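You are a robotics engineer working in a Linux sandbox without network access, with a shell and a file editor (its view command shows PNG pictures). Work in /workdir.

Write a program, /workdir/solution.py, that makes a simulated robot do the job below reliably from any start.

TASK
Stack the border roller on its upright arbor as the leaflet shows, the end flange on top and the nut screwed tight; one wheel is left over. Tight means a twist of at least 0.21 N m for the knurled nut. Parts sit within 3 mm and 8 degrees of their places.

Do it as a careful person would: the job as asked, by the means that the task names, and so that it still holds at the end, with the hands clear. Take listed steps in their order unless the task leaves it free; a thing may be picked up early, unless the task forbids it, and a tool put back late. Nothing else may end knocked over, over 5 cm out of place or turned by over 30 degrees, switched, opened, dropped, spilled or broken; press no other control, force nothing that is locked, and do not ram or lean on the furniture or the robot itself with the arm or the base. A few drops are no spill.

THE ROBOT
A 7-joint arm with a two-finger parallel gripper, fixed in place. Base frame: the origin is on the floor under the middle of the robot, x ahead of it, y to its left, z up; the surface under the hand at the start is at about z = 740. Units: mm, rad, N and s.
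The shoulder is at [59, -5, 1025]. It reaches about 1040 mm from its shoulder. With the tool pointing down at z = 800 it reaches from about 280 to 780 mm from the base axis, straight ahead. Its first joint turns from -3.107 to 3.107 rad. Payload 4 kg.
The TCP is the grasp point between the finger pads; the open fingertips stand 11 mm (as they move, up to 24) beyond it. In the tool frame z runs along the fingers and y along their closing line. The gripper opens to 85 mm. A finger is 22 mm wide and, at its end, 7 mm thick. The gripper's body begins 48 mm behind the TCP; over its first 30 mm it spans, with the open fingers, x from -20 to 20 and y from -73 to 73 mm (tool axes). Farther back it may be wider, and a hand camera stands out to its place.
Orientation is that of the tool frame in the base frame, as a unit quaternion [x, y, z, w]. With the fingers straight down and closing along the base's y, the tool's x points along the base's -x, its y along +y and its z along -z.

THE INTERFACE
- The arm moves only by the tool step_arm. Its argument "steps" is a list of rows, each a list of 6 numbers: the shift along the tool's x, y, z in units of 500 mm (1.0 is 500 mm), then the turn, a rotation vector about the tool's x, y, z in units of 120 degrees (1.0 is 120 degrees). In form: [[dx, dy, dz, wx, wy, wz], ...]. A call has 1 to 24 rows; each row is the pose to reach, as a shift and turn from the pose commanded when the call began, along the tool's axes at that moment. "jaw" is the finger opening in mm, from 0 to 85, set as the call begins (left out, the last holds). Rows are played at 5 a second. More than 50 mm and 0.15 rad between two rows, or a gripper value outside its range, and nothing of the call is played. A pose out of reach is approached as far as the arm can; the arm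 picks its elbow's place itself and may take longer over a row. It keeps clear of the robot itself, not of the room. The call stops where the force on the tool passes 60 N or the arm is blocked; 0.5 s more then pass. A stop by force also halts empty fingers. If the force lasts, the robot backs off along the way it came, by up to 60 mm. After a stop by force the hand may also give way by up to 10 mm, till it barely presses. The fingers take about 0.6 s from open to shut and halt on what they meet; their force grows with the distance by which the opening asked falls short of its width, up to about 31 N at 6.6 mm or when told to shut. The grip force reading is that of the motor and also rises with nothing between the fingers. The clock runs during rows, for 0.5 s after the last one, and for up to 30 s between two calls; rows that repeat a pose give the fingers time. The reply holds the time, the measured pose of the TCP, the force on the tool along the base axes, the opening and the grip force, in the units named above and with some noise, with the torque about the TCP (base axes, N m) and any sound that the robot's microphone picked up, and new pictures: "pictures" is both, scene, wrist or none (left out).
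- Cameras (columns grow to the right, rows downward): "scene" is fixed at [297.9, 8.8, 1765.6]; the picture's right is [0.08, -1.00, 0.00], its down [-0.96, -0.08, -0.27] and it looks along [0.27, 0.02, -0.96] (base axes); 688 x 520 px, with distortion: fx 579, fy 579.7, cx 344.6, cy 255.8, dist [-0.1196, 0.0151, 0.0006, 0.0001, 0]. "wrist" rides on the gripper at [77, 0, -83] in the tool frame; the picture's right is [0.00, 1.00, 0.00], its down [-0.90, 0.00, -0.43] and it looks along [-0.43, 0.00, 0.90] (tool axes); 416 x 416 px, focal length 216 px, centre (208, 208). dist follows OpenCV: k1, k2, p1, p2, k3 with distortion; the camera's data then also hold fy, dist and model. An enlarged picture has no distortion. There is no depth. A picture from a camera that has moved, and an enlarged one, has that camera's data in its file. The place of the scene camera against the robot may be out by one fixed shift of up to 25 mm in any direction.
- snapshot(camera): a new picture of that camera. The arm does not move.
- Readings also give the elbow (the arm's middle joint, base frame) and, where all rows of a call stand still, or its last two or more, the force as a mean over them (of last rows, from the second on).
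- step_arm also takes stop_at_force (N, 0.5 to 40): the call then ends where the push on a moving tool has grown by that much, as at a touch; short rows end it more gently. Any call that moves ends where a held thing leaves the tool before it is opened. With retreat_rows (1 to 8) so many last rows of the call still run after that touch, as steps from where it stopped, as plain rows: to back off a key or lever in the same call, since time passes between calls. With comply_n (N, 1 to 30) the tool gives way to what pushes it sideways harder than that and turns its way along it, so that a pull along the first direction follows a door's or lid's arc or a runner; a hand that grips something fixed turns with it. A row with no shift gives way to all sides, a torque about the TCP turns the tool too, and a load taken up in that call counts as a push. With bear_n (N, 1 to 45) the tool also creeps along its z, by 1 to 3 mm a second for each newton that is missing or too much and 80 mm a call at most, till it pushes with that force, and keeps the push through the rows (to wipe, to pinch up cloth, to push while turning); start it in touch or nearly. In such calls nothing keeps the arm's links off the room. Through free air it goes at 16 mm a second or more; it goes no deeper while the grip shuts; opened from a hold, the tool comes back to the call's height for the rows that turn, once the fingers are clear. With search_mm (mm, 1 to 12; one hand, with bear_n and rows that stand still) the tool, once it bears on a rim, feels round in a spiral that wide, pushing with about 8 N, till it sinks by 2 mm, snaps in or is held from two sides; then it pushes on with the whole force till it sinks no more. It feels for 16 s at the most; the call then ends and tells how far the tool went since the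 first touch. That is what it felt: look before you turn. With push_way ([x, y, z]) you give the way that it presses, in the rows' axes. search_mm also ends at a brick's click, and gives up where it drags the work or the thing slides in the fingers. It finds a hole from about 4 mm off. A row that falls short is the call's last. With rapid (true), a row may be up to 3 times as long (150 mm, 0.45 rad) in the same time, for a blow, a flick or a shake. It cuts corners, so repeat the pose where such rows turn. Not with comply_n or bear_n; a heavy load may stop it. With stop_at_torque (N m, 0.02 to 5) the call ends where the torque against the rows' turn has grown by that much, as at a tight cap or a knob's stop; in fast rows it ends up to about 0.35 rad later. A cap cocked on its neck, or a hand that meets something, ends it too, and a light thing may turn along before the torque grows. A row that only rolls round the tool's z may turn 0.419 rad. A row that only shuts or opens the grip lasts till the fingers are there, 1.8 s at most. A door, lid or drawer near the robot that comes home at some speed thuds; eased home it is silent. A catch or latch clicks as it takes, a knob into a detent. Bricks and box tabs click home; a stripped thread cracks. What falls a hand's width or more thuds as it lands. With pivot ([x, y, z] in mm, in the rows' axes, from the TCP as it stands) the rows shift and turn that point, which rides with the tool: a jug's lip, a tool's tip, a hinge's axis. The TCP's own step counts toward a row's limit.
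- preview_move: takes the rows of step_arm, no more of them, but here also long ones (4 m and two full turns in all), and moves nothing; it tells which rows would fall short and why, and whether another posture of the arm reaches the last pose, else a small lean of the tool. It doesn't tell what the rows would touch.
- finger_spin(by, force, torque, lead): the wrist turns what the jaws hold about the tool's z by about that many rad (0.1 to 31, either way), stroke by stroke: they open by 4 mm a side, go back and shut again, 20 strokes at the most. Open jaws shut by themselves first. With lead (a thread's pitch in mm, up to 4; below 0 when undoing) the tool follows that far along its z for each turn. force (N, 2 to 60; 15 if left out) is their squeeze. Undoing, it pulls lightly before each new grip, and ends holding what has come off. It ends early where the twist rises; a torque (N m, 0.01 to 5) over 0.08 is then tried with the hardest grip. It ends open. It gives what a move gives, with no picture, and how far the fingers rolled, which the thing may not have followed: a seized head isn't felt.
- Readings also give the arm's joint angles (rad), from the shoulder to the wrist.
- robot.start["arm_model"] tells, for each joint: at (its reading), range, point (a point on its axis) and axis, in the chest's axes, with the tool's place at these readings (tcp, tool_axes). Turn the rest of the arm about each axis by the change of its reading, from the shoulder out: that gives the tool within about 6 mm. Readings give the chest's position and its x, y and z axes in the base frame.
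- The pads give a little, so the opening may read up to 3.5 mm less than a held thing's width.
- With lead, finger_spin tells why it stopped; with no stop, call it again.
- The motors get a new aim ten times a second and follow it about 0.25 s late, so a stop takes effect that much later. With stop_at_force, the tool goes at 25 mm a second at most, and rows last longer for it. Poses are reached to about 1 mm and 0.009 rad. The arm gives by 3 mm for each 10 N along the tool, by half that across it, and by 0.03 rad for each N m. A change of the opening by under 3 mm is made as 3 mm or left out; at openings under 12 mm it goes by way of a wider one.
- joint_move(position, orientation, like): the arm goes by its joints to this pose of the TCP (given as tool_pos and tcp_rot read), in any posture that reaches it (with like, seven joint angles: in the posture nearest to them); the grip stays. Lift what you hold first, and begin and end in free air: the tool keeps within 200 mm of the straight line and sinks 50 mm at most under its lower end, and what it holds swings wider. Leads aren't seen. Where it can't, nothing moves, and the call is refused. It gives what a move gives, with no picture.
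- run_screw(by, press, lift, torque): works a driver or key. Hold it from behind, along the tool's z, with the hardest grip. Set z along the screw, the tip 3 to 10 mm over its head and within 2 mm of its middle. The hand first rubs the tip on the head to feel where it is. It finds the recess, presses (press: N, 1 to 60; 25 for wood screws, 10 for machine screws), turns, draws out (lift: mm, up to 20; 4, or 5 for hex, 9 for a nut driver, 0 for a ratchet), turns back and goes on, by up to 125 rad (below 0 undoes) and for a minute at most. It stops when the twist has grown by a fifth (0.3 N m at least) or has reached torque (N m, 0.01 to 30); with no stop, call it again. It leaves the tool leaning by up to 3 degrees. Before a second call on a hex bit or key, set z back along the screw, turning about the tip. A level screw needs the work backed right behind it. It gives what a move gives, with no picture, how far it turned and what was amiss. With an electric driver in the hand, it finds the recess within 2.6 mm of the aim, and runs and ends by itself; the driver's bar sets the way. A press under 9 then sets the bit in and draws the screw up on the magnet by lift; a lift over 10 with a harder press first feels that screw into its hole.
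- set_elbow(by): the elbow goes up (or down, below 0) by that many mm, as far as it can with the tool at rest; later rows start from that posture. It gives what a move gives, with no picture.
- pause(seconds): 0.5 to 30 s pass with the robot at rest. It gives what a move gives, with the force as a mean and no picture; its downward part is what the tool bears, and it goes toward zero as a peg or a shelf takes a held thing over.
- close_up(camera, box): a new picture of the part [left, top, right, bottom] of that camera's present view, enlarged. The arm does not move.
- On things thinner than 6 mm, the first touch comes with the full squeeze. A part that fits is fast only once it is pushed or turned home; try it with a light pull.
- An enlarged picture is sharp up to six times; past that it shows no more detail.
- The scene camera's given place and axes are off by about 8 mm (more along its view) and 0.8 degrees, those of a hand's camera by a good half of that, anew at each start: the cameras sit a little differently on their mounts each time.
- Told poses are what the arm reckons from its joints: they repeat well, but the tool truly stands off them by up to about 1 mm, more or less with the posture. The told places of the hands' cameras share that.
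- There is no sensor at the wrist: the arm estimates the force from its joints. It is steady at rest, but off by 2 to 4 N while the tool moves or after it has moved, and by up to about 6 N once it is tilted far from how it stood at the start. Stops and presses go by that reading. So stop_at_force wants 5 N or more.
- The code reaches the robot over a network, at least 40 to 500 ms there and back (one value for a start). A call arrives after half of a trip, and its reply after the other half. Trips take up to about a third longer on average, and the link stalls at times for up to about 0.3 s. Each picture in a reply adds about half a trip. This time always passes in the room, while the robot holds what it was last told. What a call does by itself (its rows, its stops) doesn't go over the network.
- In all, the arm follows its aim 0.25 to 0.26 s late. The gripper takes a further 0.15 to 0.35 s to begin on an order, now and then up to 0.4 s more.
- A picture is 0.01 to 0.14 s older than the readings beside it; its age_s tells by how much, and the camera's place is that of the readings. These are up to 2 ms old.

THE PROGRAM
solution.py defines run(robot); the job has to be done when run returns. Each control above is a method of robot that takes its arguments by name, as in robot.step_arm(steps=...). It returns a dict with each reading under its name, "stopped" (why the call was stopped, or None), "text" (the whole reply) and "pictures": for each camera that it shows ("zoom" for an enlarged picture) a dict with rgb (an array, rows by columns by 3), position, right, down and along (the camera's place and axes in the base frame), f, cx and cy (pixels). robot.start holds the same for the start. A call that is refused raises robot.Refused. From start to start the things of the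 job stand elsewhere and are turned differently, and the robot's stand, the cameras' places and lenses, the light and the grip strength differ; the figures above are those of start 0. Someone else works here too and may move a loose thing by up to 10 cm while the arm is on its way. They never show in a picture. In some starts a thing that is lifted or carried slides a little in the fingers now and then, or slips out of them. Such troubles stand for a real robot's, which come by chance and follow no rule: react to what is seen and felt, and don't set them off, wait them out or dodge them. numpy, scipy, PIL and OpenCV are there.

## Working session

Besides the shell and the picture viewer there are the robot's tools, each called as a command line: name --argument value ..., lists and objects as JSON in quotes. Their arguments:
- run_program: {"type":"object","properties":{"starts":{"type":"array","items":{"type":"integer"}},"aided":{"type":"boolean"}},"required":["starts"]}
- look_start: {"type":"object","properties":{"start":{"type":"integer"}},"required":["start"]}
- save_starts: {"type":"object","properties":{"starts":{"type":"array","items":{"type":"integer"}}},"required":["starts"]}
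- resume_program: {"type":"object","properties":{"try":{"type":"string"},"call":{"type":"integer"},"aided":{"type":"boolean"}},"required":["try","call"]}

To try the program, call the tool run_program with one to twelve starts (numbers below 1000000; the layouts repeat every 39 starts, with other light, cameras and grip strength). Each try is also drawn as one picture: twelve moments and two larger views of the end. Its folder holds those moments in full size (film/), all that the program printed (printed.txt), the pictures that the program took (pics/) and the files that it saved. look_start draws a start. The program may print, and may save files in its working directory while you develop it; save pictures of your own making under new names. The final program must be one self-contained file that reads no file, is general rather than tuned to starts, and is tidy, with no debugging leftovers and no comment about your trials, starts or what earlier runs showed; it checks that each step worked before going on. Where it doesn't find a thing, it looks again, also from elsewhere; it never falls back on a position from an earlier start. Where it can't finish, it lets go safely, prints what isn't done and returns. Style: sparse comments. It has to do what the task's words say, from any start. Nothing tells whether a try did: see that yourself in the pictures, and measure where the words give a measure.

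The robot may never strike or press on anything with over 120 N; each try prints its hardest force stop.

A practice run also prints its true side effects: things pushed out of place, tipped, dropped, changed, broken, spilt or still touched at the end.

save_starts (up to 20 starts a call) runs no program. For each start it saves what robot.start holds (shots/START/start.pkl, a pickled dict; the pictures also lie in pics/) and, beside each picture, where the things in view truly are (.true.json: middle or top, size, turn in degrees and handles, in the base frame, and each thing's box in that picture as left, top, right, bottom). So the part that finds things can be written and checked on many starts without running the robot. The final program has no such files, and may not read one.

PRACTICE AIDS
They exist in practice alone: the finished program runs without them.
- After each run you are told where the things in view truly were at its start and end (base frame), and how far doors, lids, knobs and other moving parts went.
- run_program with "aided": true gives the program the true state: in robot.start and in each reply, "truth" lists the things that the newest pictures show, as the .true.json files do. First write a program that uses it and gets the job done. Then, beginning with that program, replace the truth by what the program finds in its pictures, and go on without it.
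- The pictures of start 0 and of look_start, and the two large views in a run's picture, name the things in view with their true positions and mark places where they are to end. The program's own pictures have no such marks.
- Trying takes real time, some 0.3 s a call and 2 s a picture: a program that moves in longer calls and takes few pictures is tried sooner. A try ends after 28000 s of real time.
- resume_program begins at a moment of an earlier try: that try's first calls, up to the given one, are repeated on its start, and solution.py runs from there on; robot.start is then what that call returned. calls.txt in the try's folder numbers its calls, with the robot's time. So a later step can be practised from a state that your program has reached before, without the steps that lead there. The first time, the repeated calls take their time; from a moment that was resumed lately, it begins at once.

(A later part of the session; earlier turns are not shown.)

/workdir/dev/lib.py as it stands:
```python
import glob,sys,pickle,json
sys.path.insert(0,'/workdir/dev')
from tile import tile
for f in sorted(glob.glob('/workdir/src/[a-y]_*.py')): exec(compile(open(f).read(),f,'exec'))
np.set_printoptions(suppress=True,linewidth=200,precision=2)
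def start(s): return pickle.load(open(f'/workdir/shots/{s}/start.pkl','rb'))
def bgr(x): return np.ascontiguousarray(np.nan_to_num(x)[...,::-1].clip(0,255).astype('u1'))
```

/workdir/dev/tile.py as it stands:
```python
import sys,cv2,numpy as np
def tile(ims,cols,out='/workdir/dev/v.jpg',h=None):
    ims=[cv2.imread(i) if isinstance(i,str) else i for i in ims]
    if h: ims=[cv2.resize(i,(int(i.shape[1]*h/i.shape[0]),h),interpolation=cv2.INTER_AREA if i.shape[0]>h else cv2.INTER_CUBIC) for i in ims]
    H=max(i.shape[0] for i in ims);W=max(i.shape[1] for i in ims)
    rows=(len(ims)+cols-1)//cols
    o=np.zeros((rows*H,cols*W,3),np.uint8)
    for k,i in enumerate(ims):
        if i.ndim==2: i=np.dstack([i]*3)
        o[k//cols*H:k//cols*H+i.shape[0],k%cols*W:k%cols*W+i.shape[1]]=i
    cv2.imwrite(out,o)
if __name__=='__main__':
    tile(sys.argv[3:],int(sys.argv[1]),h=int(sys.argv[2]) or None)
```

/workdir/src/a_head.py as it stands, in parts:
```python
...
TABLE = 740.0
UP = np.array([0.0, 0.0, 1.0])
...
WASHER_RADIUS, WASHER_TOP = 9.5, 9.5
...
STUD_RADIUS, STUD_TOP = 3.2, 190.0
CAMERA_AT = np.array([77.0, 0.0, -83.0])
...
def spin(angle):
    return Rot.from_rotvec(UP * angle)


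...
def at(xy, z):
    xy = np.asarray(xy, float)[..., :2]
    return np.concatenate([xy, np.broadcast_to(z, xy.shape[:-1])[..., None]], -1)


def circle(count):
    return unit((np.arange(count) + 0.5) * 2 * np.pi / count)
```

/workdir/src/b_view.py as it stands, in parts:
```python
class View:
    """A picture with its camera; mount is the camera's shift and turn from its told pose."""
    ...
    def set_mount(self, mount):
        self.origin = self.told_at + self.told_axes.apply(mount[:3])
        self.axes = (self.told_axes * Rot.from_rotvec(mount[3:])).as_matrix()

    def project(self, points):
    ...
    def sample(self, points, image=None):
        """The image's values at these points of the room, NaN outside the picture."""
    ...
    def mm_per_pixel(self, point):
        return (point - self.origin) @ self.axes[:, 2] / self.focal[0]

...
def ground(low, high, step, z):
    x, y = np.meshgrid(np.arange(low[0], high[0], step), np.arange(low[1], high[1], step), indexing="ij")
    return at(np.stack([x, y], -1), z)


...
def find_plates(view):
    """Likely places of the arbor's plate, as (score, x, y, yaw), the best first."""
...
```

run_program --starts '[0,5,9,11,18,24,25,28]' --aided true

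```text
start 0: the program ran to its end; ended at 61 s after 30 calls; force stops 0; side effects: none; picture: runs/009_start0/film.png
truly, at the start (base frame, mm): stripe wheel middle [517.0, -65.0, 746.0], turned -41.0 degrees; zigzag wheel middle [646.0, 216.0, 751.0], turned 110.0 degrees; spacer wheel middle [648.0, -281.0, 746.0], turned 169.0 degrees; diamond wheel middle [465.0, 110.0, 755.0], turned 49.0 degrees; spacer wheel middle [562.0, 301.0, 746.0], turned 122.0 degrees; zigzag wheel middle [423.0, -70.0, 751.0], turned 6.0 degrees; stripe wheel middle [630.0, 119.0, 746.0], turned 127.0 degrees; end flange middle [713.0, -19.0, 745.0], turned 58.0 degrees; knurled nut middle [723.0, -104.0, 747.0], turned -41.0 degrees
truly, at the end (base frame, mm): stripe wheel middle [517.0, -65.0, 746.0], turned -41.0 degrees; zigzag wheel middle [646.0, 216.0, 751.0], turned 110.0 degrees; spacer wheel middle [648.0, -281.0, 746.0], turned 169.0 degrees; diamond wheel middle [465.0, 110.0, 755.0], turned 49.0 degrees; spacer wheel middle [562.0, 301.0, 746.0], turned 122.0 degrees; stripe wheel middle [630.0, 119.0, 746.0], turned 127.0 degrees; end flange middle [713.0, -19.0, 745.0], turned 58.0 degrees; knurled nut middle [723.0, -104.0, 747.0], turned -41.0 degrees; dot wheel middle [560.0, 225.0, 751.0], turned -85.0 degrees; leaflet middle [920.0, 61.0, 873.0], turned -94.0 degrees
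9.6 [ 491. -234. 1090.] [-0.529  0.248  0.037  1.464 -0.11   1.189  0.377] None
13.7 [ 491.  263. 1090.] [ 0.593  0.286 -0.012  1.41   0.105  1.206 -0.4  ] None
16.2 [ 490.   14. 1090.] [ 0.089  0.091  0.061  1.656 -0.002  1.129 -0.01 ] None
22.4 [605. -15. 980.] [ 0.016  0.606  0.082  1.225 -0.047  1.309 -1.508] None
32.3 [605.   5. 980.] [-0.04   0.613 -0.084  1.218  0.049  1.311  1.531] None
37.7 [615.  -5. 980.] [-0.01   0.635  0.     1.173  0.     1.333  0.014] None
46.7 [598.   2. 975.] [ 0.337  0.478 -0.127  1.892 -1.89  -0.929  1.009] None
53.6 [598. -12. 975.] [-0.539  0.485 -0.117  1.88  -1.154  0.846  2.087] None
60.8 [595.  -5. 975.] [-0.04   0.278 -0.023  2.236  0.042 -0.239 -0.019] None

start 5: the program ran to its end; ended at 60 s after 30 calls; force stops 0; side effects: none; picture: runs/009_start5/film.png
truly, at the start (base frame, mm): stripe wheel middle [438.0, -104.0, 746.0], turned 66.0 degrees; zigzag wheel middle [651.0, 205.0, 751.0], turned -76.0 degrees; spacer wheel middle [666.0, -253.0, 746.0], turned -153.0 degrees; diamond wheel middle [560.0, 77.0, 755.0], turned 83.0 degrees; spacer wheel middle [455.0, 283.0, 746.0], turned 135.0 degrees; zigzag wheel middle [364.0, -225.0, 751.0], turned -151.0 degrees; stripe wheel middle [661.0, 61.0, 746.0], turned -14.0 degrees; end flange middle [470.0, 58.0, 745.0], turned -77.0 degrees; knurled nut middle [579.0, -441.0, 747.0], turned -16.0 degrees
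truly, at the end (base frame, mm): zigzag wheel middle [651.0, 205.0, 751.0], turned -76.0 degrees; spacer wheel middle [666.0, -253.0, 746.0], turned -153.0 degrees; diamond wheel middle [560.0, 77.0, 755.0], turned 83.0 degrees; spacer wheel middle [455.0, 283.0, 746.0], turned 135.0 degrees; zigzag wheel middle [364.0, -225.0, 751.0], turned -151.0 degrees; stripe wheel middle [661.0, 61.0, 746.0], turned -14.0 degrees; end flange middle [470.0, 58.0, 745.0], turned -77.0 degrees; knurled nut middle [579.0, -441.0, 747.0], turned -16.0 degrees; dot wheel middle [560.0, 175.0, 751.0], turned -85.0 degrees; leaflet middle [904.0, -1.0, 873.0], turned -77.0 degrees
9.3 [ 486. -275. 1090.] [-0.667  0.291 -0.044  1.405 -0.091  1.206  0.403] None
13.4 [ 486.  222. 1090.] [ 0.531  0.222 -0.009  1.497  0.099  1.176 -0.365] None
16.2 [ 485.  -26. 1090.] [-0.054  0.082  0.023  1.669 -0.017  1.127  0.054] None
22.4 [598. -62. 980.] [-0.058  0.599  0.106  1.241 -0.056  1.304 -1.405] None
32.2 [598. -43. 980.] [-0.126  0.599 -0.084  1.243  0.051  1.3    1.607] None
37.7 [608. -52. 980.] [-0.089  0.623  0.019  1.196 -0.012  1.326  0.11 ] None
45.8 [591. -45. 975.] [ 0.255  0.431 -0.094  1.977 -1.808 -0.833  0.995] None
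52.0 [591. -60. 975.] [-0.668  0.515 -0.15   1.827 -1.072  0.909  2.087] None
59.9 [588. -52. 975.] [-0.291  0.278 -0.127  2.244  0.433 -0.26  -0.29 ] None

start 9: the program ran to its end; ended at 68 s after 30 calls; force stops 0; side effects: none; picture: runs/009_start9/film.png
truly, at the start (base frame, mm): stripe wheel middle [248.0, -550.0, 746.0], turned 13.0 degrees; zigzag wheel middle [710.0, -373.0, 751.0], turned -5.0 degrees; spacer wheel middle [324.0, -648.0, 746.0], turned 128.0 degrees; diamond wheel middle [398.0, -381.0, 755.0], turned 129.0 degrees; spacer wheel middle [646.0, -224.0, 746.0], turned 85.0 degrees; zigzag wheel middle [211.0, -651.0, 751.0], turned -170.0 degrees; stripe wheel middle [648.0, -447.0, 746.0], turned 50.0 degrees; end flange middle [139.0, -483.0, 745.0], turned 142.0 degrees; knurled nut middle [392.0, -603.0, 747.0], turned -89.0 degrees; dot wheel middle [555.0, -308.0, 751.0], turned -130.0 degrees
truly, at the end (base frame, mm): stripe wheel middle [248.0, -550.0, 746.0], turned 13.0 degrees; zigzag wheel middle [710.0, -373.0, 751.0], turned -5.0 degrees; spacer wheel middle [324.0, -648.0, 746.0], turned 128.0 degrees; diamond wheel middle [398.0, -381.0, 755.0], turned 129.0 degrees; spacer wheel middle [646.0, -224.0, 746.0], turned 85.0 degrees; zigzag wheel middle [211.0, -651.0, 751.0], turned -170.0 degrees; stripe wheel middle [648.0, -447.0, 746.0], turned 50.0 degrees; end flange middle [139.0, -483.0, 745.0], turned 142.0 degrees; knurled nut middle [392.0, -603.0, 747.0], turned -89.0 degrees; dot wheel middle [555.0, -308.0, 751.0], turned -130.0 degrees; leaflet middle [677.0, -664.0, 873.0], turned -139.0 degrees
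9.7 [ 155. -589. 1090.] [-1.452  0.513  0.033  1.065 -0.129  1.325  0.454] None
13.7 [ 506. -236. 1090.] [-0.478  0.271 -0.021  1.433  0.051  1.175 -0.171] None
16.4 [ 330. -411. 1090.] [-1.009  0.244  0.017  1.468 -0.056  1.176  0.204] None
23.4 [ 418. -500.  980.] [-0.922  0.798  0.077  0.867 -0.056  1.478 -1.372] None
33.6 [ 432. -485.  980.] [-0.948  0.789 -0.073  0.885  0.054  1.468  1.676] None
39.4 [ 432. -500.  980.] [-0.929  0.827  0.014  0.806 -0.012  1.51   0.15 ] None
46.7 [ 425. -483.  975.] [-0.473  0.532  0.168  1.789  1.206  0.667 -1.93 ] None
59.2 [ 415. -493.  975.] [-1.442  0.661 -0.171  1.541 -0.949  0.956  1.906] None
67.1 [ 418. -485.  975.] [-1.257  0.424 -0.291  2.014  0.555 -0.154 -0.326] None

start 11: the program ran to its end; ended at 63 s after 30 calls; force stops 0; side effects: none; picture: runs/009_start11/film.png
truly, at the start (base frame, mm): stripe wheel middle [697.0, -192.0, 746.0], turned 29.0 degrees; zigzag wheel middle [754.0, 263.0, 751.0], turned -69.0 degrees; spacer wheel middle [774.0, -251.0, 746.0], turned -173.0 degrees; diamond wheel middle [599.0, 80.0, 755.0], turned -68.0 degrees; spacer wheel middle [533.0, 173.0, 746.0], turned 154.0 degrees; zigzag wheel middle [686.0, -288.0, 751.0], turned -68.0 degrees; stripe wheel middle [774.0, 74.0, 746.0], turned -38.0 degrees; end flange middle [562.0, -367.0, 745.0], turned -89.0 degrees; knurled nut middle [477.0, -327.0, 747.0], turned 45.0 degrees
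truly, at the end (base frame, mm): stripe wheel middle [697.0, -192.0, 746.0], turned 29.0 degrees; zigzag wheel middle [754.0, 263.0, 751.0], turned -69.0 degrees; spacer wheel middle [774.0, -251.0, 746.0], turned -173.0 degrees; diamond wheel middle [599.0, 80.0, 755.0], turned -68.0 degrees; spacer wheel middle [533.0, 173.0, 746.0], turned 154.0 degrees; zigzag wheel middle [686.0, -288.0, 751.0], turned -68.0 degrees; stripe wheel middle [774.0, 74.0, 746.0], turned -38.0 degrees; end flange middle [562.0, -367.0, 745.0], turned -89.0 degrees; knurled nut middle [477.0, -327.0, 747.0], turned 45.0 degrees; dot wheel middle [610.0, 175.0, 751.0], turned -85.0 degrees; leaflet middle [946.0, -72.0, 873.0], turned -87.0 degrees
9.3 [ 554. -295. 1090.] [-0.599  0.457 -0.017  1.155 -0.082  1.283  0.36 ] None
12.8 [ 553.  204. 1090.] [ 0.422  0.349 -0.012  1.321  0.08   1.222 -0.286] None
15.3 [ 552.  -45. 1090.] [-0.106  0.248  0.     1.464 -0.019  1.169  0.072] None
21.3 [650. -62. 980.] [-0.072  0.731  0.082  0.995 -0.054  1.414 -1.429] None
31.0 [650. -43. 980.] [-0.108  0.731 -0.079  0.997  0.054  1.41   1.611] None
36.3 [660. -52. 980.] [-0.087  0.761  0.007  0.937 -0.005  1.443  0.091] None
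43.2 [643. -45. 975.] [ 0.386  0.515  0.145  1.815  1.189  0.728 -1.974] None
55.5 [643. -60. 975.] [-0.606  0.6   -0.157  1.662 -1.023  0.906  1.962] None
62.8 [640. -52. 975.] [-0.265  0.368 -0.145  2.091  0.349 -0.185 -0.22 ] None

start 18: the program ran to its end; ended at 58 s after 30 calls; force stops 0; side effects: none; picture: runs/009_start18/film.png
truly, at the start (base frame, mm): stripe wheel middle [700.0, -51.0, 746.0], turned -75.0 degrees; zigzag wheel middle [617.0, 123.0, 751.0], turned 108.0 degrees; spacer wheel middle [574.0, -364.0, 746.0], turned 6.0 degrees; diamond wheel middle [487.0, 127.0, 755.0], turned 173.0 degrees; spacer wheel middle [467.0, 322.0, 746.0], turned 46.0 degrees; zigzag wheel middle [484.0, -263.0, 751.0], turned -77.0 degrees; stripe wheel middle [711.0, 147.0, 746.0], turned 166.0 degrees; end flange middle [471.0, 6.0, 745.0], turned -11.0 degrees; knurled nut middle [653.0, -141.0, 747.0], turned 56.0 degrees
truly, at the end (base frame, mm): stripe wheel middle [700.0, -51.0, 746.0], turned -75.0 degrees; zigzag wheel middle [617.0, 123.0, 751.0], turned 108.0 degrees; spacer wheel middle [574.0, -364.0, 746.0], turned 6.0 degrees; diamond wheel middle [487.0, 127.0, 755.0], turned 173.0 degrees; spacer wheel middle [467.0, 322.0, 746.0], turned 46.0 degrees; zigzag wheel middle [484.0, -263.0, 751.0], turned -77.0 degrees; stripe wheel middle [711.0, 147.0, 746.0], turned 166.0 degrees; end flange middle [471.0, 6.0, 745.0], turned -11.0 degrees; knurled nut middle [653.0, -141.0, 747.0], turned 56.0 degrees; dot wheel middle [560.0, 225.0, 751.0], turned -85.0 degrees; leaflet middle [879.0, 25.0, 873.0], turned -90.0 degrees
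6.8 [ 491. -241. 1090.] [-0.559  0.257  0.017  1.454 -0.106  1.189  0.386] None
11.2 [ 491.  255. 1090.] [ 0.585  0.274 -0.007  1.426  0.101  1.199 -0.386] None
14.0 [ 490.    7. 1090.] [ 0.075  0.093  0.072  1.655 -0.012  1.133  0.005] None
20.8 [603.  -7. 980.] [ 0.028  0.606  0.079  1.227 -0.042  1.312 -1.52 ] None
30.9 [603.  12. 980.] [-0.023  0.607 -0.082  1.229  0.049  1.307  1.51 ] None
36.6 [612.   2. 980.] [ 0.002  0.63   0.003  1.183 -0.005  1.33   0.007] None
44.0 [596.  10. 975.] [ 0.539  0.475  0.122  1.894  1.162  0.845 -2.091] None
50.5 [596.  -5. 975.] [-0.358  0.469  0.117  1.899  1.901 -0.934 -1.007] None
57.3 [592.   2. 975.] [ 0.021  0.271  0.019  2.246  0.    -0.243 -0.003] None

start 24: the program ran to its end; ended at 64 s after 30 calls; force stops 0; side effects: none; picture: runs/009_start24/film.png
truly, at the start (base frame, mm): stripe wheel middle [624.0, -48.0, 746.0], turned 22.0 degrees; zigzag wheel middle [748.0, 286.0, 751.0], turned 178.0 degrees; spacer wheel middle [737.0, -215.0, 746.0], turned -37.0 degrees; diamond wheel middle [570.0, 113.0, 755.0], turned 60.0 degrees; spacer wheel middle [782.0, 423.0, 746.0], turned 30.0 degrees; zigzag wheel middle [639.0, -288.0, 751.0], turned -139.0 degrees; stripe wheel middle [767.0, 132.0, 746.0], turned -122.0 degrees; end flange middle [662.0, -160.0, 745.0], turned -169.0 degrees; knurled nut middle [587.0, -169.0, 747.0], turned 139.0 degrees
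truly, at the end (base frame, mm): stripe wheel middle [624.0, -48.0, 746.0], turned 22.0 degrees; zigzag wheel middle [748.0, 286.0, 751.0], turned 178.0 degrees; spacer wheel middle [737.0, -215.0, 746.0], turned -37.0 degrees; diamond wheel middle [570.0, 113.0, 755.0], turned 60.0 degrees; spacer wheel middle [782.0, 423.0, 746.0], turned 30.0 degrees; zigzag wheel middle [639.0, -288.0, 751.0], turned -139.0 degrees; stripe wheel middle [767.0, 132.0, 746.0], turned -122.0 degrees; end flange middle [662.0, -160.0, 745.0], turned -169.0 degrees; knurled nut middle [587.0, -169.0, 747.0], turned 139.0 degrees; leaflet middle [951.0, -38.0, 873.0], turned -88.0 degrees; dot wheel middle [660.0, 275.0, 751.0], turned -85.0 degrees
9.5 [ 565. -197. 1090.] [-0.438  0.372 -0.044  1.288 -0.047  1.23   0.244] None
13.4 [ 566.  303. 1090.] [ 0.585  0.496  0.002  1.094  0.091  1.307 -0.361] None
16.0 [ 565.   53. 1090.] [ 0.113  0.274  0.002  1.429  0.017  1.173 -0.068] None
22.8 [700.  40. 980.] [ 0.093  0.887  0.099  0.686 -0.077  1.569 -1.597] None
33.0 [700.  60. 980.] [ 0.072  0.895 -0.063  0.672  0.049  1.574  1.454] None
38.7 [710.  50. 980.] [ 0.077  0.93   0.014  0.595 -0.014  1.614 -0.066] None
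45.3 [693.  57. 975.] [ 0.567  0.675  0.195  1.506  0.953  0.888 -1.833] None
57.3 [693.  43. 975.] [-0.4    0.62  -0.204  1.639 -1.077  0.716  1.845] None
63.6 [690.  50. 975.] [ 0.227  0.447  0.145  1.948 -0.255 -0.119  0.143] None

start 25: the program ran to its end; ended at 65 s after 30 calls; force stops 0; side effects: none; picture: runs/009_start25/film.png
truly, at the start (base frame, mm): stripe wheel middle [420.0, -22.0, 746.0], turned 85.0 degrees; zigzag wheel middle [744.0, 321.0, 751.0], turned -23.0 degrees; spacer wheel middle [737.0, 20.0, 746.0], turned 160.0 degrees; diamond wheel middle [442.0, 170.0, 755.0], turned -150.0 degrees; spacer wheel middle [467.0, 381.0, 746.0], turned -162.0 degrees; zigzag wheel middle [432.0, -147.0, 751.0], turned -143.0 degrees; stripe wheel middle [647.0, 274.0, 746.0], turned 145.0 degrees; end flange middle [740.0, 105.0, 745.0], turned -9.0 degrees; knurled nut middle [651.0, -210.0, 747.0], turned -9.0 degrees
truly, at the end (base frame, mm): stripe wheel middle [420.0, -22.0, 746.0], turned 85.0 degrees; zigzag wheel middle [744.0, 321.0, 751.0], turned -23.0 degrees; spacer wheel middle [737.0, 20.0, 746.0], turned 160.0 degrees; diamond wheel middle [442.0, 170.0, 755.0], turned -150.0 degrees; spacer wheel middle [467.0, 381.0, 746.0], turned -162.0 degrees; zigzag wheel middle [432.0, -147.0, 751.0], turned -143.0 degrees; stripe wheel middle [647.0, 274.0, 746.0], turned 145.0 degrees; end flange middle [740.0, 105.0, 745.0], turned -9.0 degrees; knurled nut middle [651.0, -210.0, 747.0], turned -9.0 degrees; dot wheel middle [560.0, 275.0, 751.0], turned -85.0 degrees; leaflet middle [906.0, 47.0, 873.0], turned -84.0 degrees
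6.9 [ 480. -195. 1090.] [-0.442  0.183  0.059  1.548 -0.098  1.166  0.34 ] None
11.8 [ 481.  301. 1090.] [ 0.665  0.321 -0.023  1.363  0.12   1.223 -0.449] None
15.2 [ 480.   52. 1090.] [ 0.183  0.08   0.052  1.669  0.017  1.134 -0.082] None
23.1 [605.  45. 980.] [ 0.133  0.611  0.096  1.216 -0.056  1.314 -1.606] None
33.8 [605.  65. 980.] [ 0.063  0.623 -0.099  1.201  0.059  1.319  1.412] None
40.1 [615.  55. 980.] [ 0.101  0.641  0.016  1.166 -0.012  1.337 -0.082] None
47.8 [598.  62. 975.] [ 0.667  0.525  0.162  1.799  1.056  0.915 -2.056] None
55.3 [598.  48. 975.] [-0.255  0.438  0.084  1.96   1.82  -0.826 -1.014] None
63.7 [595.  55. 975.] [ 0.279  0.284  0.12   2.234 -0.422 -0.26   0.281] None

start 28: the program ran to its end; ended at 69 s after 30 calls; force stops 0; side effects: none; picture: runs/009_start28/film.png
truly, at the start (base frame, mm): stripe wheel middle [482.0, -195.0, 746.0], turned -172.0 degrees; zigzag wheel middle [724.0, 218.0, 751.0], turned -72.0 degrees; spacer wheel middle [672.0, -252.0, 746.0], turned -175.0 degrees; diamond wheel middle [436.0, 38.0, 755.0], turned -60.0 degrees; spacer wheel middle [607.0, 252.0, 746.0], turned -22.0 degrees; zigzag wheel middle [521.0, -355.0, 751.0], turned -55.0 degrees; stripe wheel middle [644.0, 70.0, 746.0], turned 105.0 degrees; end flange middle [656.0, -168.0, 745.0], turned -113.0 degrees; knurled nut middle [680.0, -81.0, 747.0], turned -89.0 degrees
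truly, at the end (base frame, mm): stripe wheel middle [482.0, -195.0, 746.0], turned -172.0 degrees; zigzag wheel middle [724.0, 218.0, 751.0], turned -72.0 degrees; spacer wheel middle [672.0, -252.0, 746.0], turned -175.0 degrees; diamond wheel middle [436.0, 38.0, 755.0], turned -60.0 degrees; spacer wheel middle [607.0, 252.0, 746.0], turned -22.0 degrees; zigzag wheel middle [521.0, -355.0, 751.0], turned -55.0 degrees; stripe wheel middle [644.0, 70.0, 746.0], turned 105.0 degrees; end flange middle [656.0, -168.0, 745.0], turned -113.0 degrees; knurled nut middle [680.0, -81.0, 747.0], turned -89.0 degrees; dot wheel middle [560.0, 175.0, 751.0], turned -85.0 degrees; leaflet middle [887.0, -117.0, 873.0], turned -105.0 degrees
9.4 [ 471. -277. 1090.] [-0.682  0.264 -0.031  1.442 -0.101  1.197  0.426] None
14.5 [ 471.  219. 1090.] [ 0.51   0.19  -0.047  1.539  0.108  1.168 -0.375] None
18.0 [ 470.  -28. 1090.] [-0.052  0.051  0.033  1.698 -0.017  1.133  0.061] None
25.9 [605. -60. 980.] [-0.056  0.614  0.105  1.211 -0.063  1.316 -1.407] None
36.6 [605. -40. 980.] [-0.122  0.616 -0.087  1.211  0.054  1.316  1.604] None
42.9 [615. -50. 980.] [-0.094  0.639  0.     1.166 -0.002  1.337  0.093] None
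51.2 [598. -43. 975.] [ 0.281  0.445 -0.061  1.953 -1.826 -0.824  1.014] None
58.2 [598. -57. 975.] [-0.637  0.522 -0.127  1.805 -1.073  0.916  2.072] None
66.9 [595. -50. 975.] [-0.258  0.288 -0.113  2.224  0.375 -0.244 -0.246] None
```

```bash
cd /workdir; ls runs
```

```text
002_start1
004_start24
005_start28
006_start28
007_start28
008_start28
009_start0
009_start11
009_start18
009_start24
009_start25
009_start28
009_start5
009_start9
```

```bash
cd /workdir; cat >> dev/lib.py <<'E'
def load(path):
    L=pickle.load(open(path,'rb')); out={}
    for k,vs in L.items():
        if k=='truth': out[k]=vs; continue
        out[k]=[]
        for d,pose in vs:
            v=View.__new__(View); v.__dict__.update(d); v.rgb=v.rgb.astype('f4'); v.pose=pose; out[k].append(v)
    return out
E
python3 - <<'E'
exec(open('/workdir/dev/lib.py').read())
ims=[]
for s in (5,11,25):
    L=load(f'/workdir/runs/009_start{s}/log.pkl')
    ims+=[bgr(v.rgb) for v in (L['survey'][4],L['leaflet'][0],L['plate'][3],L['plate'][6],L['stud'][2],L['stud'][5])]
tile(ims,6,h=300)
E
```

```text
(no output)
```

View /workdir/dev/v.jpg

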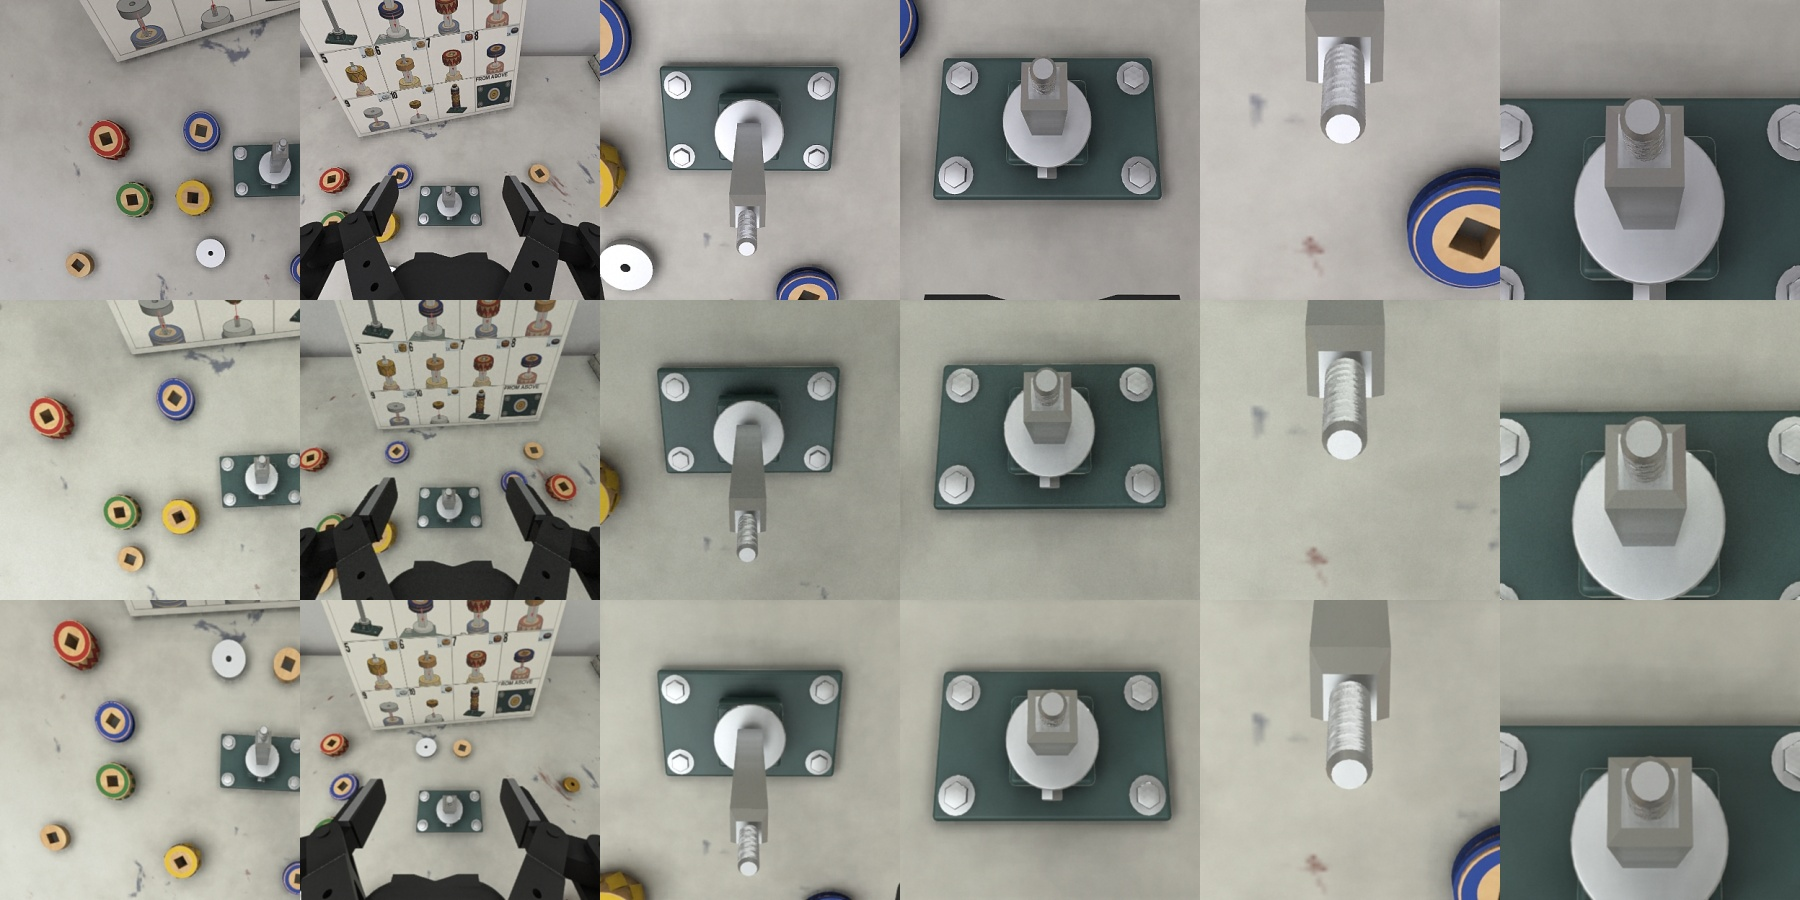

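```bash
cd /workdir; cat > src/c_arbor.py <<'E'

def edge_offsets(view, points, normals, reach, image):
    """Along each normal: where the image falls most steeply, and how steeply."""
    step = view.mm_per_pixel(points.mean(0)) / 2
    along = np.arange(-np.ceil(reach / step) - 2, np.ceil(reach / step) + 3) * step
    values = view.sample(points[:, None] + along[:, None] * normals[:, None], image)
    fall = np.nan_to_num(values[:, :-4] - values[:, 4:])
    best = fall.argmax(1)
    strength = fall.max(1)
    near = np.abs(np.arange(fall.shape[1]) - best[:, None]) <= 4
    weight = np.clip(fall - 0.6 * strength[:, None], 0, None) * near + 1e-9
    return weight @ along[2:-2] / weight.sum(1), strength


def find_discs(view, centres, radius, span):
    """Bright level discs that stand off these centres by one common shift; NaN for those not seen."""
    grey = cv2.GaussianBlur(np.log(view.rgb.mean(2) + 30), (0, 0), 1.0)
    ring, step = circle(32), radius / 12
    shifts = ground((-span, -span), (span, span), step, 0).reshape(-1, 1, 1, 3)
    inner, outer = (view.sample(shifts + centres[:, None] + ring * (radius + d), grey) for d in (-step, step))
    score = np.tanh(np.nan_to_num(inner - outer) / 0.15).mean((1, 2))
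    found = centres + shifts[score.argmax()].ravel()
    ring = circle(64)
    design = np.c_[ring[:, :2], np.ones(len(ring))]
    for centre in found:
        for reach in (radius / 5, radius / 8):
            offset, strength = edge_offsets(view, centre + ring * radius, ring, reach, grey)
            weight = np.clip(strength / max(np.percentile(strength, 70), 0.04), 0, 1)
            fit = least_squares(lambda x: weight * (design @ x - offset), np.zeros(3),
                                loss="cauchy", f_scale=radius / 60)
            centre[:2] += fit.x[:2]
        agree = (np.abs(design @ fit.x - offset) < radius / 30) & (weight > 0.25)
        if agree.mean() < 0.65 or abs(fit.x[2]) > radius / 8:
            centre[:] = np.nan
    return found


class Arbor:
    """The arbor's foot and yaw, fitted together with the hand camera's mount."""

    def __init__(self, x, y, yaw):
        self.foot, self.yaw = np.array([x, y, TABLE]), yaw
        self.mount = np.zeros(6)
        self.sightings = []

    @staticmethod
    def marks(foot, yaw):
        """The four washers and the stud's top."""
        return foot + spin(yaw).apply(np.vstack([at(WASHERS, WASHER_TOP), UP * STUD_TOP]))

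    def sight(self, view, which, radius, span):
        view.set_mount(self.mount)
        found = find_discs(view, self.marks(self.foot, self.yaw)[which], radius, span)
        seen = ~np.isnan(found[:, 0])
        if seen.any():
            self.sightings.append((view, np.array(which)[seen], view.project(found[seen])))
        return seen.sum()

    def misfits(self, x):
        """How far each sighting lies from its mark, in mm."""
        marks, misfits = self.marks(x[:3], x[3]), []
        for view, which, pixels in self.sightings:
            view.set_mount(x[4:])
            misfits.append((view.project(marks[which]) - pixels) * view.mm_per_pixel(marks[which])[:, None])
        return np.concatenate(misfits).ravel()

    def fit(self):
        def residuals(x):
            return np.r_[self.misfits(x) / 0.4, (x[2] - TABLE) / 3, x[4:] / [6, 6, 12, 0.015, 0.015, 0.015]]

        x = least_squares(residuals, np.r_[self.foot, self.yaw, self.mount], x_scale="jac", loss="soft_l1").x
        self.foot, self.yaw, self.mount = x[:3], x[3], x[4:]
        return np.median(np.abs(self.misfits(x)))

E
cat > dev/cal.py <<'E'
exec(open('/workdir/dev/lib.py').read())
import time
AR={}
for s in (0,5,9,11,18,24,25,28):
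    L=load(f'/workdir/runs/009_start{s}/log.pkl'); t=time.time()
    _,x,y,yaw=find_plates(L['plate'][0])[0]
    a=Arbor(x,y,yaw); n=[]
    for v in L['plate']:
        n.append(a.sight(v,[0,1,2,3],WASHER_RADIUS,16)); a.fit()
    pre=a.foot.copy()
    for v in L['stud']: n.append(a.sight(v,[4],STUD_RADIUS,3))
    e=a.fit(); AR[s]=a
    print(s,np.array(n),pre,a.foot,'%.2f'%np.degrees(a.yaw),a.mount[:3],np.degrees(a.mount[3:]),'%.2f'%e,'%.1fs'%(time.time()-t))
def res(x):
    global WASHERS,WASHER_TOP,STUD_TOP
    WASHERS=np.array([[1,1],[-1,1],[-1,-1],[1,-1]])*x[:2]; WASHER_TOP=x[2]; STUD_TOP=x[3]
    return np.concatenate([np.r_[a.misfits(p),(p[2]-740)*3] for a,p in zip(AR.values(),x[4:].reshape(-1,10))])
x0=np.r_[26.5,51,9.5,190,np.concatenate([np.r_[a.foot,a.yaw,a.mount] for a in AR.values()])]
r=least_squares(res,x0,x_scale='jac',loss='soft_l1',f_scale=.4); print(r.x[:4],res(r.x).std()); print(r.x[4:].reshape(-1,10)[:,[0,1,2,4,5,6]])
for a,p in list(zip(AR.values(),r.x[4:].reshape(-1,10)))[:2]: print(a.misfits(p))
E
python3 dev/cal.py
```

```text
0 [4 4 4 4 4 4 4 1 0 1 1 1 1] [600.06  -1.17 744.23] [600.01  -1.22 743.4 ] -0.09 [-1.99  6.48  1.17] [ 0.34 -0.02 -0.14] 0.24 1.1s
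5 [4 4 4 4 4 4 4 1 0 1 0 0 1] [598.96 -50.86 743.83] [598.96 -50.87 743.62] -0.12 [-0.3   5.38 -5.26] [ 0.53 -0.01 -0.05] 0.11 1.0s
9 [4 4 4 4 4 4 4 1 0 1 0 1 0] [ 424.65 -494.46  743.9 ] [ 424.63 -494.47  743.66] -44.95 [-0.75  3.46 -2.08] [ 0.52  0.17 -0.01] 0.14 1.0s
11 [4 4 4 4 4 4 4 1 0 1 0 0 1] [650.1  -49.41 743.07] [650.09 -49.44 742.82] -0.01 [-1.53  4.34  0.37] [ 0.65 -0.07  0.3 ] 0.15 1.0s
18 [4 4 4 4 4 4 4 1 0 1 1 1 1] [599.57  -1.83 744.1 ] [599.55  -1.8  743.44] 0.09 [4.33 1.57 9.52] [ 0.2  -0.18  0.33] 0.14 1.0s
24 [4 4 4 4 4 4 4 1 0 1 0 1 0] [699.94  49.43 743.67] [699.97  49.39 743.43] -0.14 [ 0.44  2.67 10.56] [ 0.75 -0.08  0.32] 0.13 1.1s
25 [4 4 4 4 4 4 4 1 0 1 0 1 1] [600.09  49.21 743.82] [600.09  49.18 743.36] 0.14 [4.91 3.75 5.8 ] [0.08 0.02 0.07] 0.14 1.1s
28 [4 4 4 4 4 4 4 1 0 1 0 1 1] [602.03 -50.08 742.92] [601.97 -50.17 741.85] -0.24 [ 2.89  5.37 -7.4 ] [ 0.1  -0.47 -0.18] 0.37 1.0s
[ 26.99  51.93   9.5  189.24] 0.4593526823493293
[[ 600.01   -1.16  740.07   -1.87    3.6    -0.66]
 [ 599.04  -50.85  740.01   -0.11    1.26   -7.19]
 [ 424.66 -494.55  740.03   -0.79   -0.64   -3.91]
 [ 650.13  -49.42  739.92   -1.5     0.96   -1.54]
 [ 599.6    -1.83  740.07    4.43   -1.33    7.89]
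 [ 700.     49.4   739.99    0.58   -1.31    9.01]
 [ 600.05   49.14  740.01    5.01    0.19    4.12]
 [ 601.89  -50.13  739.83    3.07    2.45   -9.46]]
[-0.11  0.04 -0.09  0.09 -0.2   0.04 -0.21  0.06  0.11 -0.42  0.01 -0.37  0.16 -0.37  0.19 -0.38 -0.02  0.09  0.07  0.13  0.27  0.09  0.06 -0.09  0.1   0.06  0.11  0.04  0.01 -0.01 -0.01  0.02 -0.19
  0.13 -0.25  0.05 -0.33  0.13 -0.3   0.19  0.02 -0.24  0.06 -0.23 -0.05 -0.24 -0.13 -0.25  0.39  0.22  0.35  0.14  0.16  0.24  0.18  0.29 -0.26 -0.02 -0.05 -0.02 -0.54  0.17  0.2  -0.05  0.11  0.12]
[-0.04 -0.17 -0.07 -0.12 -0.12 -0.13 -0.12 -0.17  0.18 -0.02  0.08 -0.06  0.05  0.17  0.18  0.21 -0.03  0.08 -0.    0.1   0.07  0.08  0.01  0.06  0.14  0.01  0.17 -0.12 -0.06 -0.1  -0.1   0.05 -0.02
 -0.04 -0.03  0.01 -0.02  0.   -0.04 -0.02 -0.01  0.13 -0.01  0.12 -0.09  0.16 -0.04  0.1   0.02 -0.03  0.01  0.    0.03  0.03  0.02  0.    0.13 -0.1  -0.16 -0.09 -0.11 -0.12]
```

```bash
cd /workdir; sed -i 's/^WASHERS = .*/WASHERS = np.array([[27.0, 52.0], [-27.0, 52.0], [-27.0, -52.0], [27.0, -52.0]])/; s/^PLATE_HALF = .*/PLATE_HALF = np.array([39.0, 64.0])/' src/a_head.py
python3 - <<'E'
exec(open('/workdir/dev/lib.py').read())
ims=[]
for s in (0,5,11,28):
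    L=load(f'/workdir/runs/009_start{s}/log.pkl')
    _,x,y,yaw=find_plates(L['plate'][0])[0]
    a=Arbor(x,y,yaw)
    for v in L['plate']: a.sight(v,[0,1,2,3],WASHER_RADIUS,16); a.fit()
    print(a.foot,a.mount)
    for v in L['stud']:
        v.set_mount(a.mount); c=a.marks(a.foot,a.yaw)[4]
        im=bgr(v.sample(ground(c-10,c+10,.1,c[2]))); cv2.circle(im,(100,100),32,(0,0,255),1); ims.append(im)
    v=L['plate'][3]; v.set_mount(a.mount); c=a.marks(a.foot,a.yaw)[0]
    im=bgr(v.sample(ground(c-15,c+15,.15,c[2]))); cv2.circle(im,(100,100),63,(0,0,255),1); ims.append(im)
tile(ims,7)
E
```

```text
[600.03  -1.12 740.26] [-1.25  3.45 -0.77 -0.   -0.   -0.  ]
[599.05 -50.83 739.92] [ 0.21  1.52 -7.29 -0.   -0.   -0.  ]
[650.17 -49.36 739.08] [-1.11  0.06 -1.59  0.   -0.    0.01]
[602.02 -50.1  738.75] [ 2.87  1.42 -9.61 -0.01 -0.01 -0.  ]
```

View /workdir/dev/v.jpg

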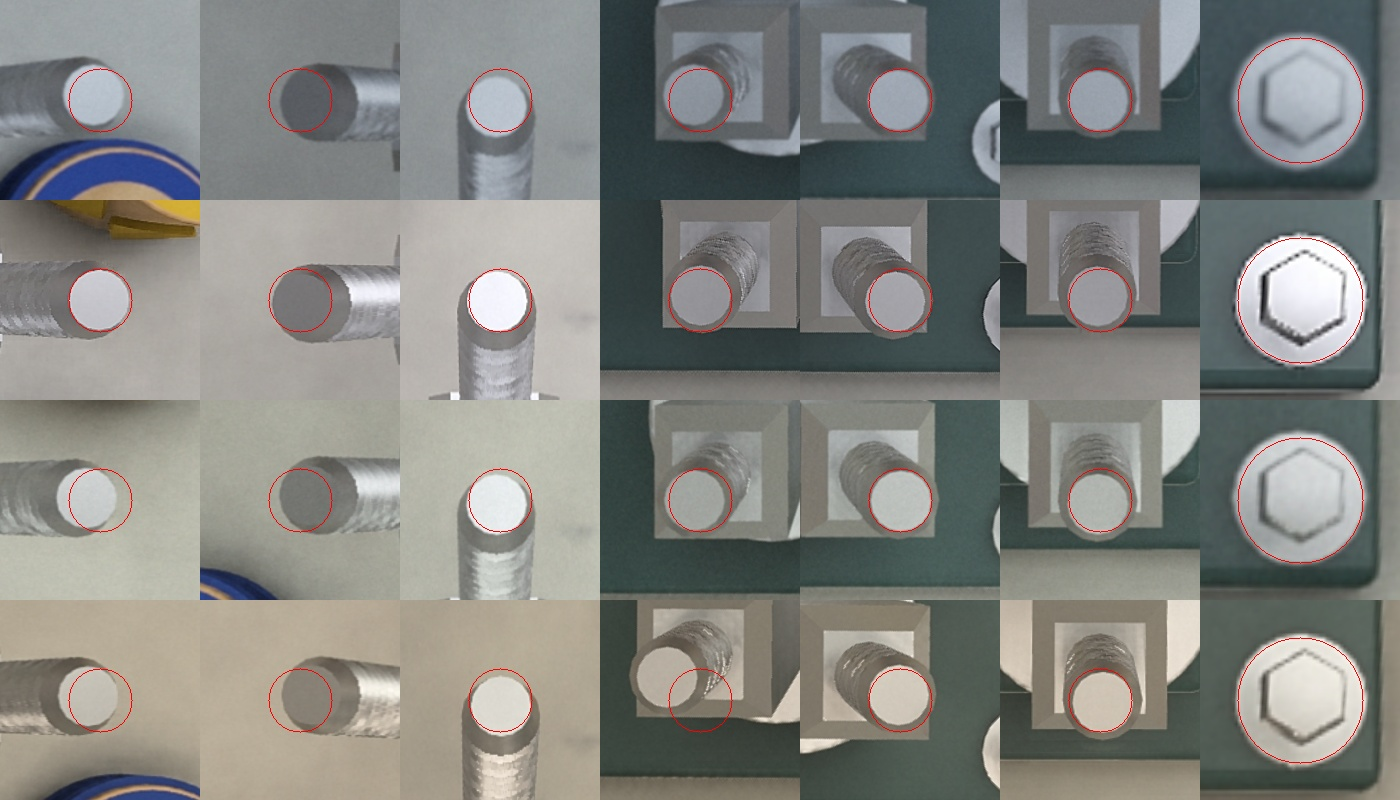

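```bash
cd /workdir; sed -i 's/^WASHER_RADIUS, WASHER_TOP = .*/WASHER_RADIUS, WASHER_TOP = 10.0, 9.5/; s/^STUD_RADIUS, STUD_TOP = .*/STUD_RADIUS, STUD_TOP = 3.0, 190.0/' src/a_head.py; sed -i 's/x0=np.r_\[26.5,51/x0=np.r_[27,52/; s/^for a,p in list.*/for a,p in list(zip(AR.values(),r.x[4:].reshape(-1,10)))[-1:]: print(a.misfits(p))/' dev/cal.py; python3 dev/cal.py; python3 - <<'E'
exec(open('/workdir/dev/lib.py').read())
for s in (0,28):
  L=load(f'/workdir/runs/009_start{s}/log.pkl')
  for v,w in zip(L['plate'][1:],L['stud']):
    print(v.told_at,w.told_at-v.told_at,np.degrees((w.told_axes*v.told_axes.inv()).as_rotvec()), v.told_at-v.pose[0]-v.pose[1].apply(CAMERA_AT))
E
grep -o '"age_s.*' runs/009_start28/pics/*.json | tail -14 | tr '\n' ' '; sed -n 18,26p runs/009_start28/calls.txt
```

```text
0 [4 4 4 4 4 4 4 1 0 1 1 1 1] [600.03  -1.12 740.26] [599.99  -1.18 740.09] -0.07 [-1.86  3.67 -0.72] [-0.07 -0.05 -0.16] 0.13 1.0s
5 [4 4 4 4 4 4 4 1 0 1 1 1 1] [599.05 -50.83 739.92] [599.06 -50.86 739.71] -0.09 [-0.24  1.21 -7.27] [-0.06 -0.02 -0.07] 0.06 0.9s
9 [4 4 4 4 4 4 4 1 0 1 1 1 1] [ 424.66 -494.55  739.97] [ 424.66 -494.56  739.82] -44.94 [-0.77 -0.65 -3.98] [-0.06  0.16 -0.01] 0.09 0.9s
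11 [4 4 4 4 4 4 4 1 0 1 1 1 1] [650.17 -49.36 739.08] [650.16 -49.41 739.05] -0.01 [-1.51  0.62 -1.6 ] [ 0.11 -0.08  0.29] 0.09 1.0s
18 [4 4 4 4 4 4 4 1 0 1 1 1 1] [599.58  -1.9  740.2 ] [599.58  -1.86 740.14] 0.12 [ 4.49 -1.24  7.85] [-0.2  -0.2   0.31] 0.10 0.9s
24 [4 4 4 4 4 4 4 1 0 1 1 1 1] [699.98  49.41 739.8 ] [700.01  49.37 739.63] -0.10 [ 0.56 -1.39  8.97] [ 0.15 -0.11  0.28] 0.08 0.9s
25 [4 4 4 4 4 4 4 1 0 1 1 1 1] [600.05  49.12 739.93] [600.06  49.12 739.79] 0.13 [5.06 0.23 4.05] [-0.43  0.01  0.08] 0.08 1.0s
28 [4 4 4 4 4 4 4 1 0 1 1 1 1] [602.02 -50.1  738.76] [601.95 -50.18 738.77] -0.24 [ 2.83  2.02 -9.53] [-0.4  -0.46 -0.19] 0.24 1.0s
[ 27.    51.95   9.46 189.2 ] 0.4765298415359434
[[ 600.01   -1.16  740.07   -1.87    3.57   -0.68]
 [ 599.05  -50.85  740.01   -0.25    1.21   -7.21]
 [ 424.67 -494.54  740.02   -0.79   -0.71   -3.93]
 [ 650.11  -49.43  739.9    -1.49    0.79   -1.57]
 [ 599.6    -1.85  740.08    4.52   -1.39    7.9 ]
 [ 700.     49.38  739.99    0.57   -1.38    9.  ]
 [ 600.06   49.14  740.02    5.07    0.2     4.1 ]
 [ 601.85  -50.16  739.86    2.89    2.52   -9.47]]
[-0.05 -0.09 -0.1   0.05  0.08  0.13  0.1   0.03  0.1  -0.07  0.28 -0.03  0.35 -0.45  0.08 -0.46 -0.34  0.02 -0.49 -0.03 -0.54  0.4  -0.45  0.3   0.04  0.02 -0.04  0.23  0.25  0.41  0.33  0.22 -4.45
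  0.45 -4.2   0.44 -4.42  0.04 -4.54  0.1  -0.1  -1.94 -0.08 -1.65  0.3  -1.71  0.3  -1.97  0.77  0.    0.68  0.01  0.7   0.15  0.74  0.1  -0.26  0.51  0.11  0.15 -3.8   0.14  0.19 -1.03  0.3  -0.32]
[ 603.8  -92.  1063.6] [0. 0. 0.] [-0.    0.    0.01] [-0.23 -0.32  0.29]
[ 604.2   81.1 1063.4] [0.  0.1 0. ] [ 0.   -0.   -0.01] [-0.55 -0.4   0.5 ]
[ 691.3   -4.6 1063.8] [0. 0. 0.] [-0.   -0.    0.01] [-0.8  -0.21  0.6 ]
[ 588.    11.5 1087.6] [ 0.   0.  -0.1] [-0.  0.  0.] [-0.64 -0.69  0.09]
[ 587.9  -22.2 1087.5] [0. 0. 0.] [ 0.01 -0.01  0.02] [-0.56 -0.53  0.18]
[ 581.6   -5.1 1087.3] [ 0.  -0.1  0. ] [-0.   -0.01 -0.  ] [-0.41 -0.46  0.18]
[ 605.  -136.  1062.8] [0.1 0.2 0. ] [0.01 0.   0.03] [0.1 0.7 0.3]
[ 605.9   37.6 1063.5] [ 0.  -0.1  0. ] [-0.   -0.01 -0.  ] [0.78 0.17 0.82]
[ 691.9  -49.5 1063.6] [0.  0.  0.1] [-0.   -0.01  0.01] [0.5  0.62 0.7 ]
[ 589.3  -31.9 1087.5] [-0.1  0.   0. ] [ 0. -0.  0.] [0.89 0.75 0.06]
[ 589.3  -66.5 1087.7] [ 0.1  0.2 -0.1] [0.   0.02 0.  ] [ 0.54  0.4  -0.02]
[ 582.2  -49.3 1087.7] [ 0.   0.  -0.1] [ 0.    0.01 -0.  ] [0.49 0.11 0.09]
runs/009_start28/pics/013_zoom.json:"age_s": 0.051} runs/009_start28/pics/017_zoom.json:"age_s": 0.043} runs/009_start28/pics/018_zoom.json:"age_s": 0.049} runs/009_start28/pics/021_zoom.json:"age_s": 0.033} runs/009_start28/pics/022_zoom.json:"age_s": 0.052} runs/009_start28/pics/025_zoom.json:"age_s": 0.052} runs/009_start28/pics/026_zoom.json:"age_s": 0.031} runs/009_start28/pics/029_zoom.json:"age_s": 0.033} runs/009_start28/pics/030_zoom.json:"age_s": 0.045} runs/009_start28/pics/033_zoom.json:"age_s": 0.021} runs/009_start28/pics/034_zoom.json:"age_s": 0.027} runs/009_start28/pics/037_zoom.json:"age_s": 0.035} runs/009_start28/pics/038_zoom.json:"age_s": 0.051} runs/009_start28/pics/039_zoom.json:"age_s":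 0.034} 18 42.9 s joint_move
19 43.2 s close_up
20 43.8 s close_up
21 51.2 s joint_move
22 51.5 s close_up
23 52.0 s close_up
24 58.2 s joint_move
25 58.5 s close_up
26 59.0 s close_up
```

```bash
cd /workdir; cat > dev/cal2.py <<'E'
exec(open('/workdir/dev/lib.py').read())
STUD_TOP=189.3
for s,foot in ((28,(600,-50)),(0,(600,0)),(5,(600,-50))):
    L=load(f'/workdir/runs/009_start{s}/log.pkl')
    _,x,y,yaw=find_plates(L['plate'][0])[0]
    a=Arbor(x,y,yaw)
    for v in L['plate']: a.sight(v,[0,1,2,3],WASHER_RADIUS,16); a.fit()
    for v in L['stud']: a.sight(v,[4],STUD_RADIUS,5)
    S=a.sightings
    for v in L['plate']:
        a.sightings=[o for o in S if np.linalg.norm(o[0].told_at-v.told_at)<1]
        r=least_squares(lambda m:a.misfits(np.r_[foot,740,0,m]),a.mount,x_scale='jac')
        print(s,len(a.sightings),r.x[:3],np.degrees(r.x[3:]),'%.2f'%r.fun.std(), v.told_axes.apply(r.x[:3]))
E
python3 dev/cal2.py
```

```text
28 1 [  3.91   3.64 -10.91] [-0.51 -0.53 -0.42] 0.00 [-1.68 -3.84 11.41]
28 2 [  3.69   3.43 -11.16] [-0.24 -0.22 -0.35] 0.02 [-3.71 -1.71 11.54]
28 1 [  2.02   1.06 -10.95] [-0.63 -0.66 -0.51] 0.03 [ 2.03  3.76 10.34]
28 2 [  2.54   3.84 -10.19] [-0.49 -0.39 -0.32] 0.01 [ 0.92 -2.57 10.84]
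28 2 [  1.06   3.65 -11.03] [-0.36 -0.84 -0.53] 0.02 [-6.27  4.9   8.54]
28 2 [  1.98   2.81 -11.62] [-0.08 -0.69 -0.58] 0.01 [-3.68 -6.63  9.45]
28 2 [  2.76   3.44 -10.45] [-0.46 -0.44 -0.41] 0.00 [-7.42 -2.72  8.13]
0 1 [-1.68  4.32 -0.61] [ 0.01 -0.21 -0.28] 0.00 [-4.17  1.62  1.36]
0 2 [-2.42  4.89 -0.32] [ 0.03  0.06 -0.12] 0.04 [2.42 4.28 2.39]
0 1 [-0.54  0.99 -0.97] [-0.33 -0.22 -0.4 ] 0.05 [-0.54 -0.48  1.3 ]
0 2 [-3.29  3.56 -0.65] [-0.08  0.02 -0.23] 0.01 [-2.94  3.28  2.11]
0 2 [-3.41  4.59 -0.91] [-0.07 -0.   -0.26] 0.02 [-0.72  5.65 -1.05]
0 2 [-2.28  2.92 -0.4 ] [-0.02 -0.13 -0.17] 0.03 [-3.61 -0.44 -0.84]
0 2 [-3.06  3.71 -0.3 ] [-0.11 -0.01 -0.2 ] 0.01 [-3.52  3.05 -1.26]
5 1 [-1.03  0.72 -7.5 ] [-0.   -0.02 -0.16] 0.01 [0.66 1.   7.51]
5 2 [-1.11  1.98 -6.43] [-0.06  0.   -0.17] 0.02 [ 1.11 -0.94  6.67]
5 1 [ 0.43 -0.63 -7.76] [-0.26  0.05 -0.17] 0.02 [0.45 3.92 6.72]
5 2 [-1.43  0.48 -7.18] [-0.02  0.06 -0.13] 0.02 [2.67 1.42 6.68]
5 2 [-1.58  0.95 -7.48] [-0.08 -0.05 -0.17] 0.01 [-1.63  3.94  6.42]
5 2 [-0.51 -0.03 -6.93] [-0.08  0.   -0.17] 0.01 [-2.35 -1.66  6.32]
5 2 [-1.13  0.08 -7.13] [-0.08 -0.04 -0.15] 0.01 [-3.01  1.1   6.47]
```

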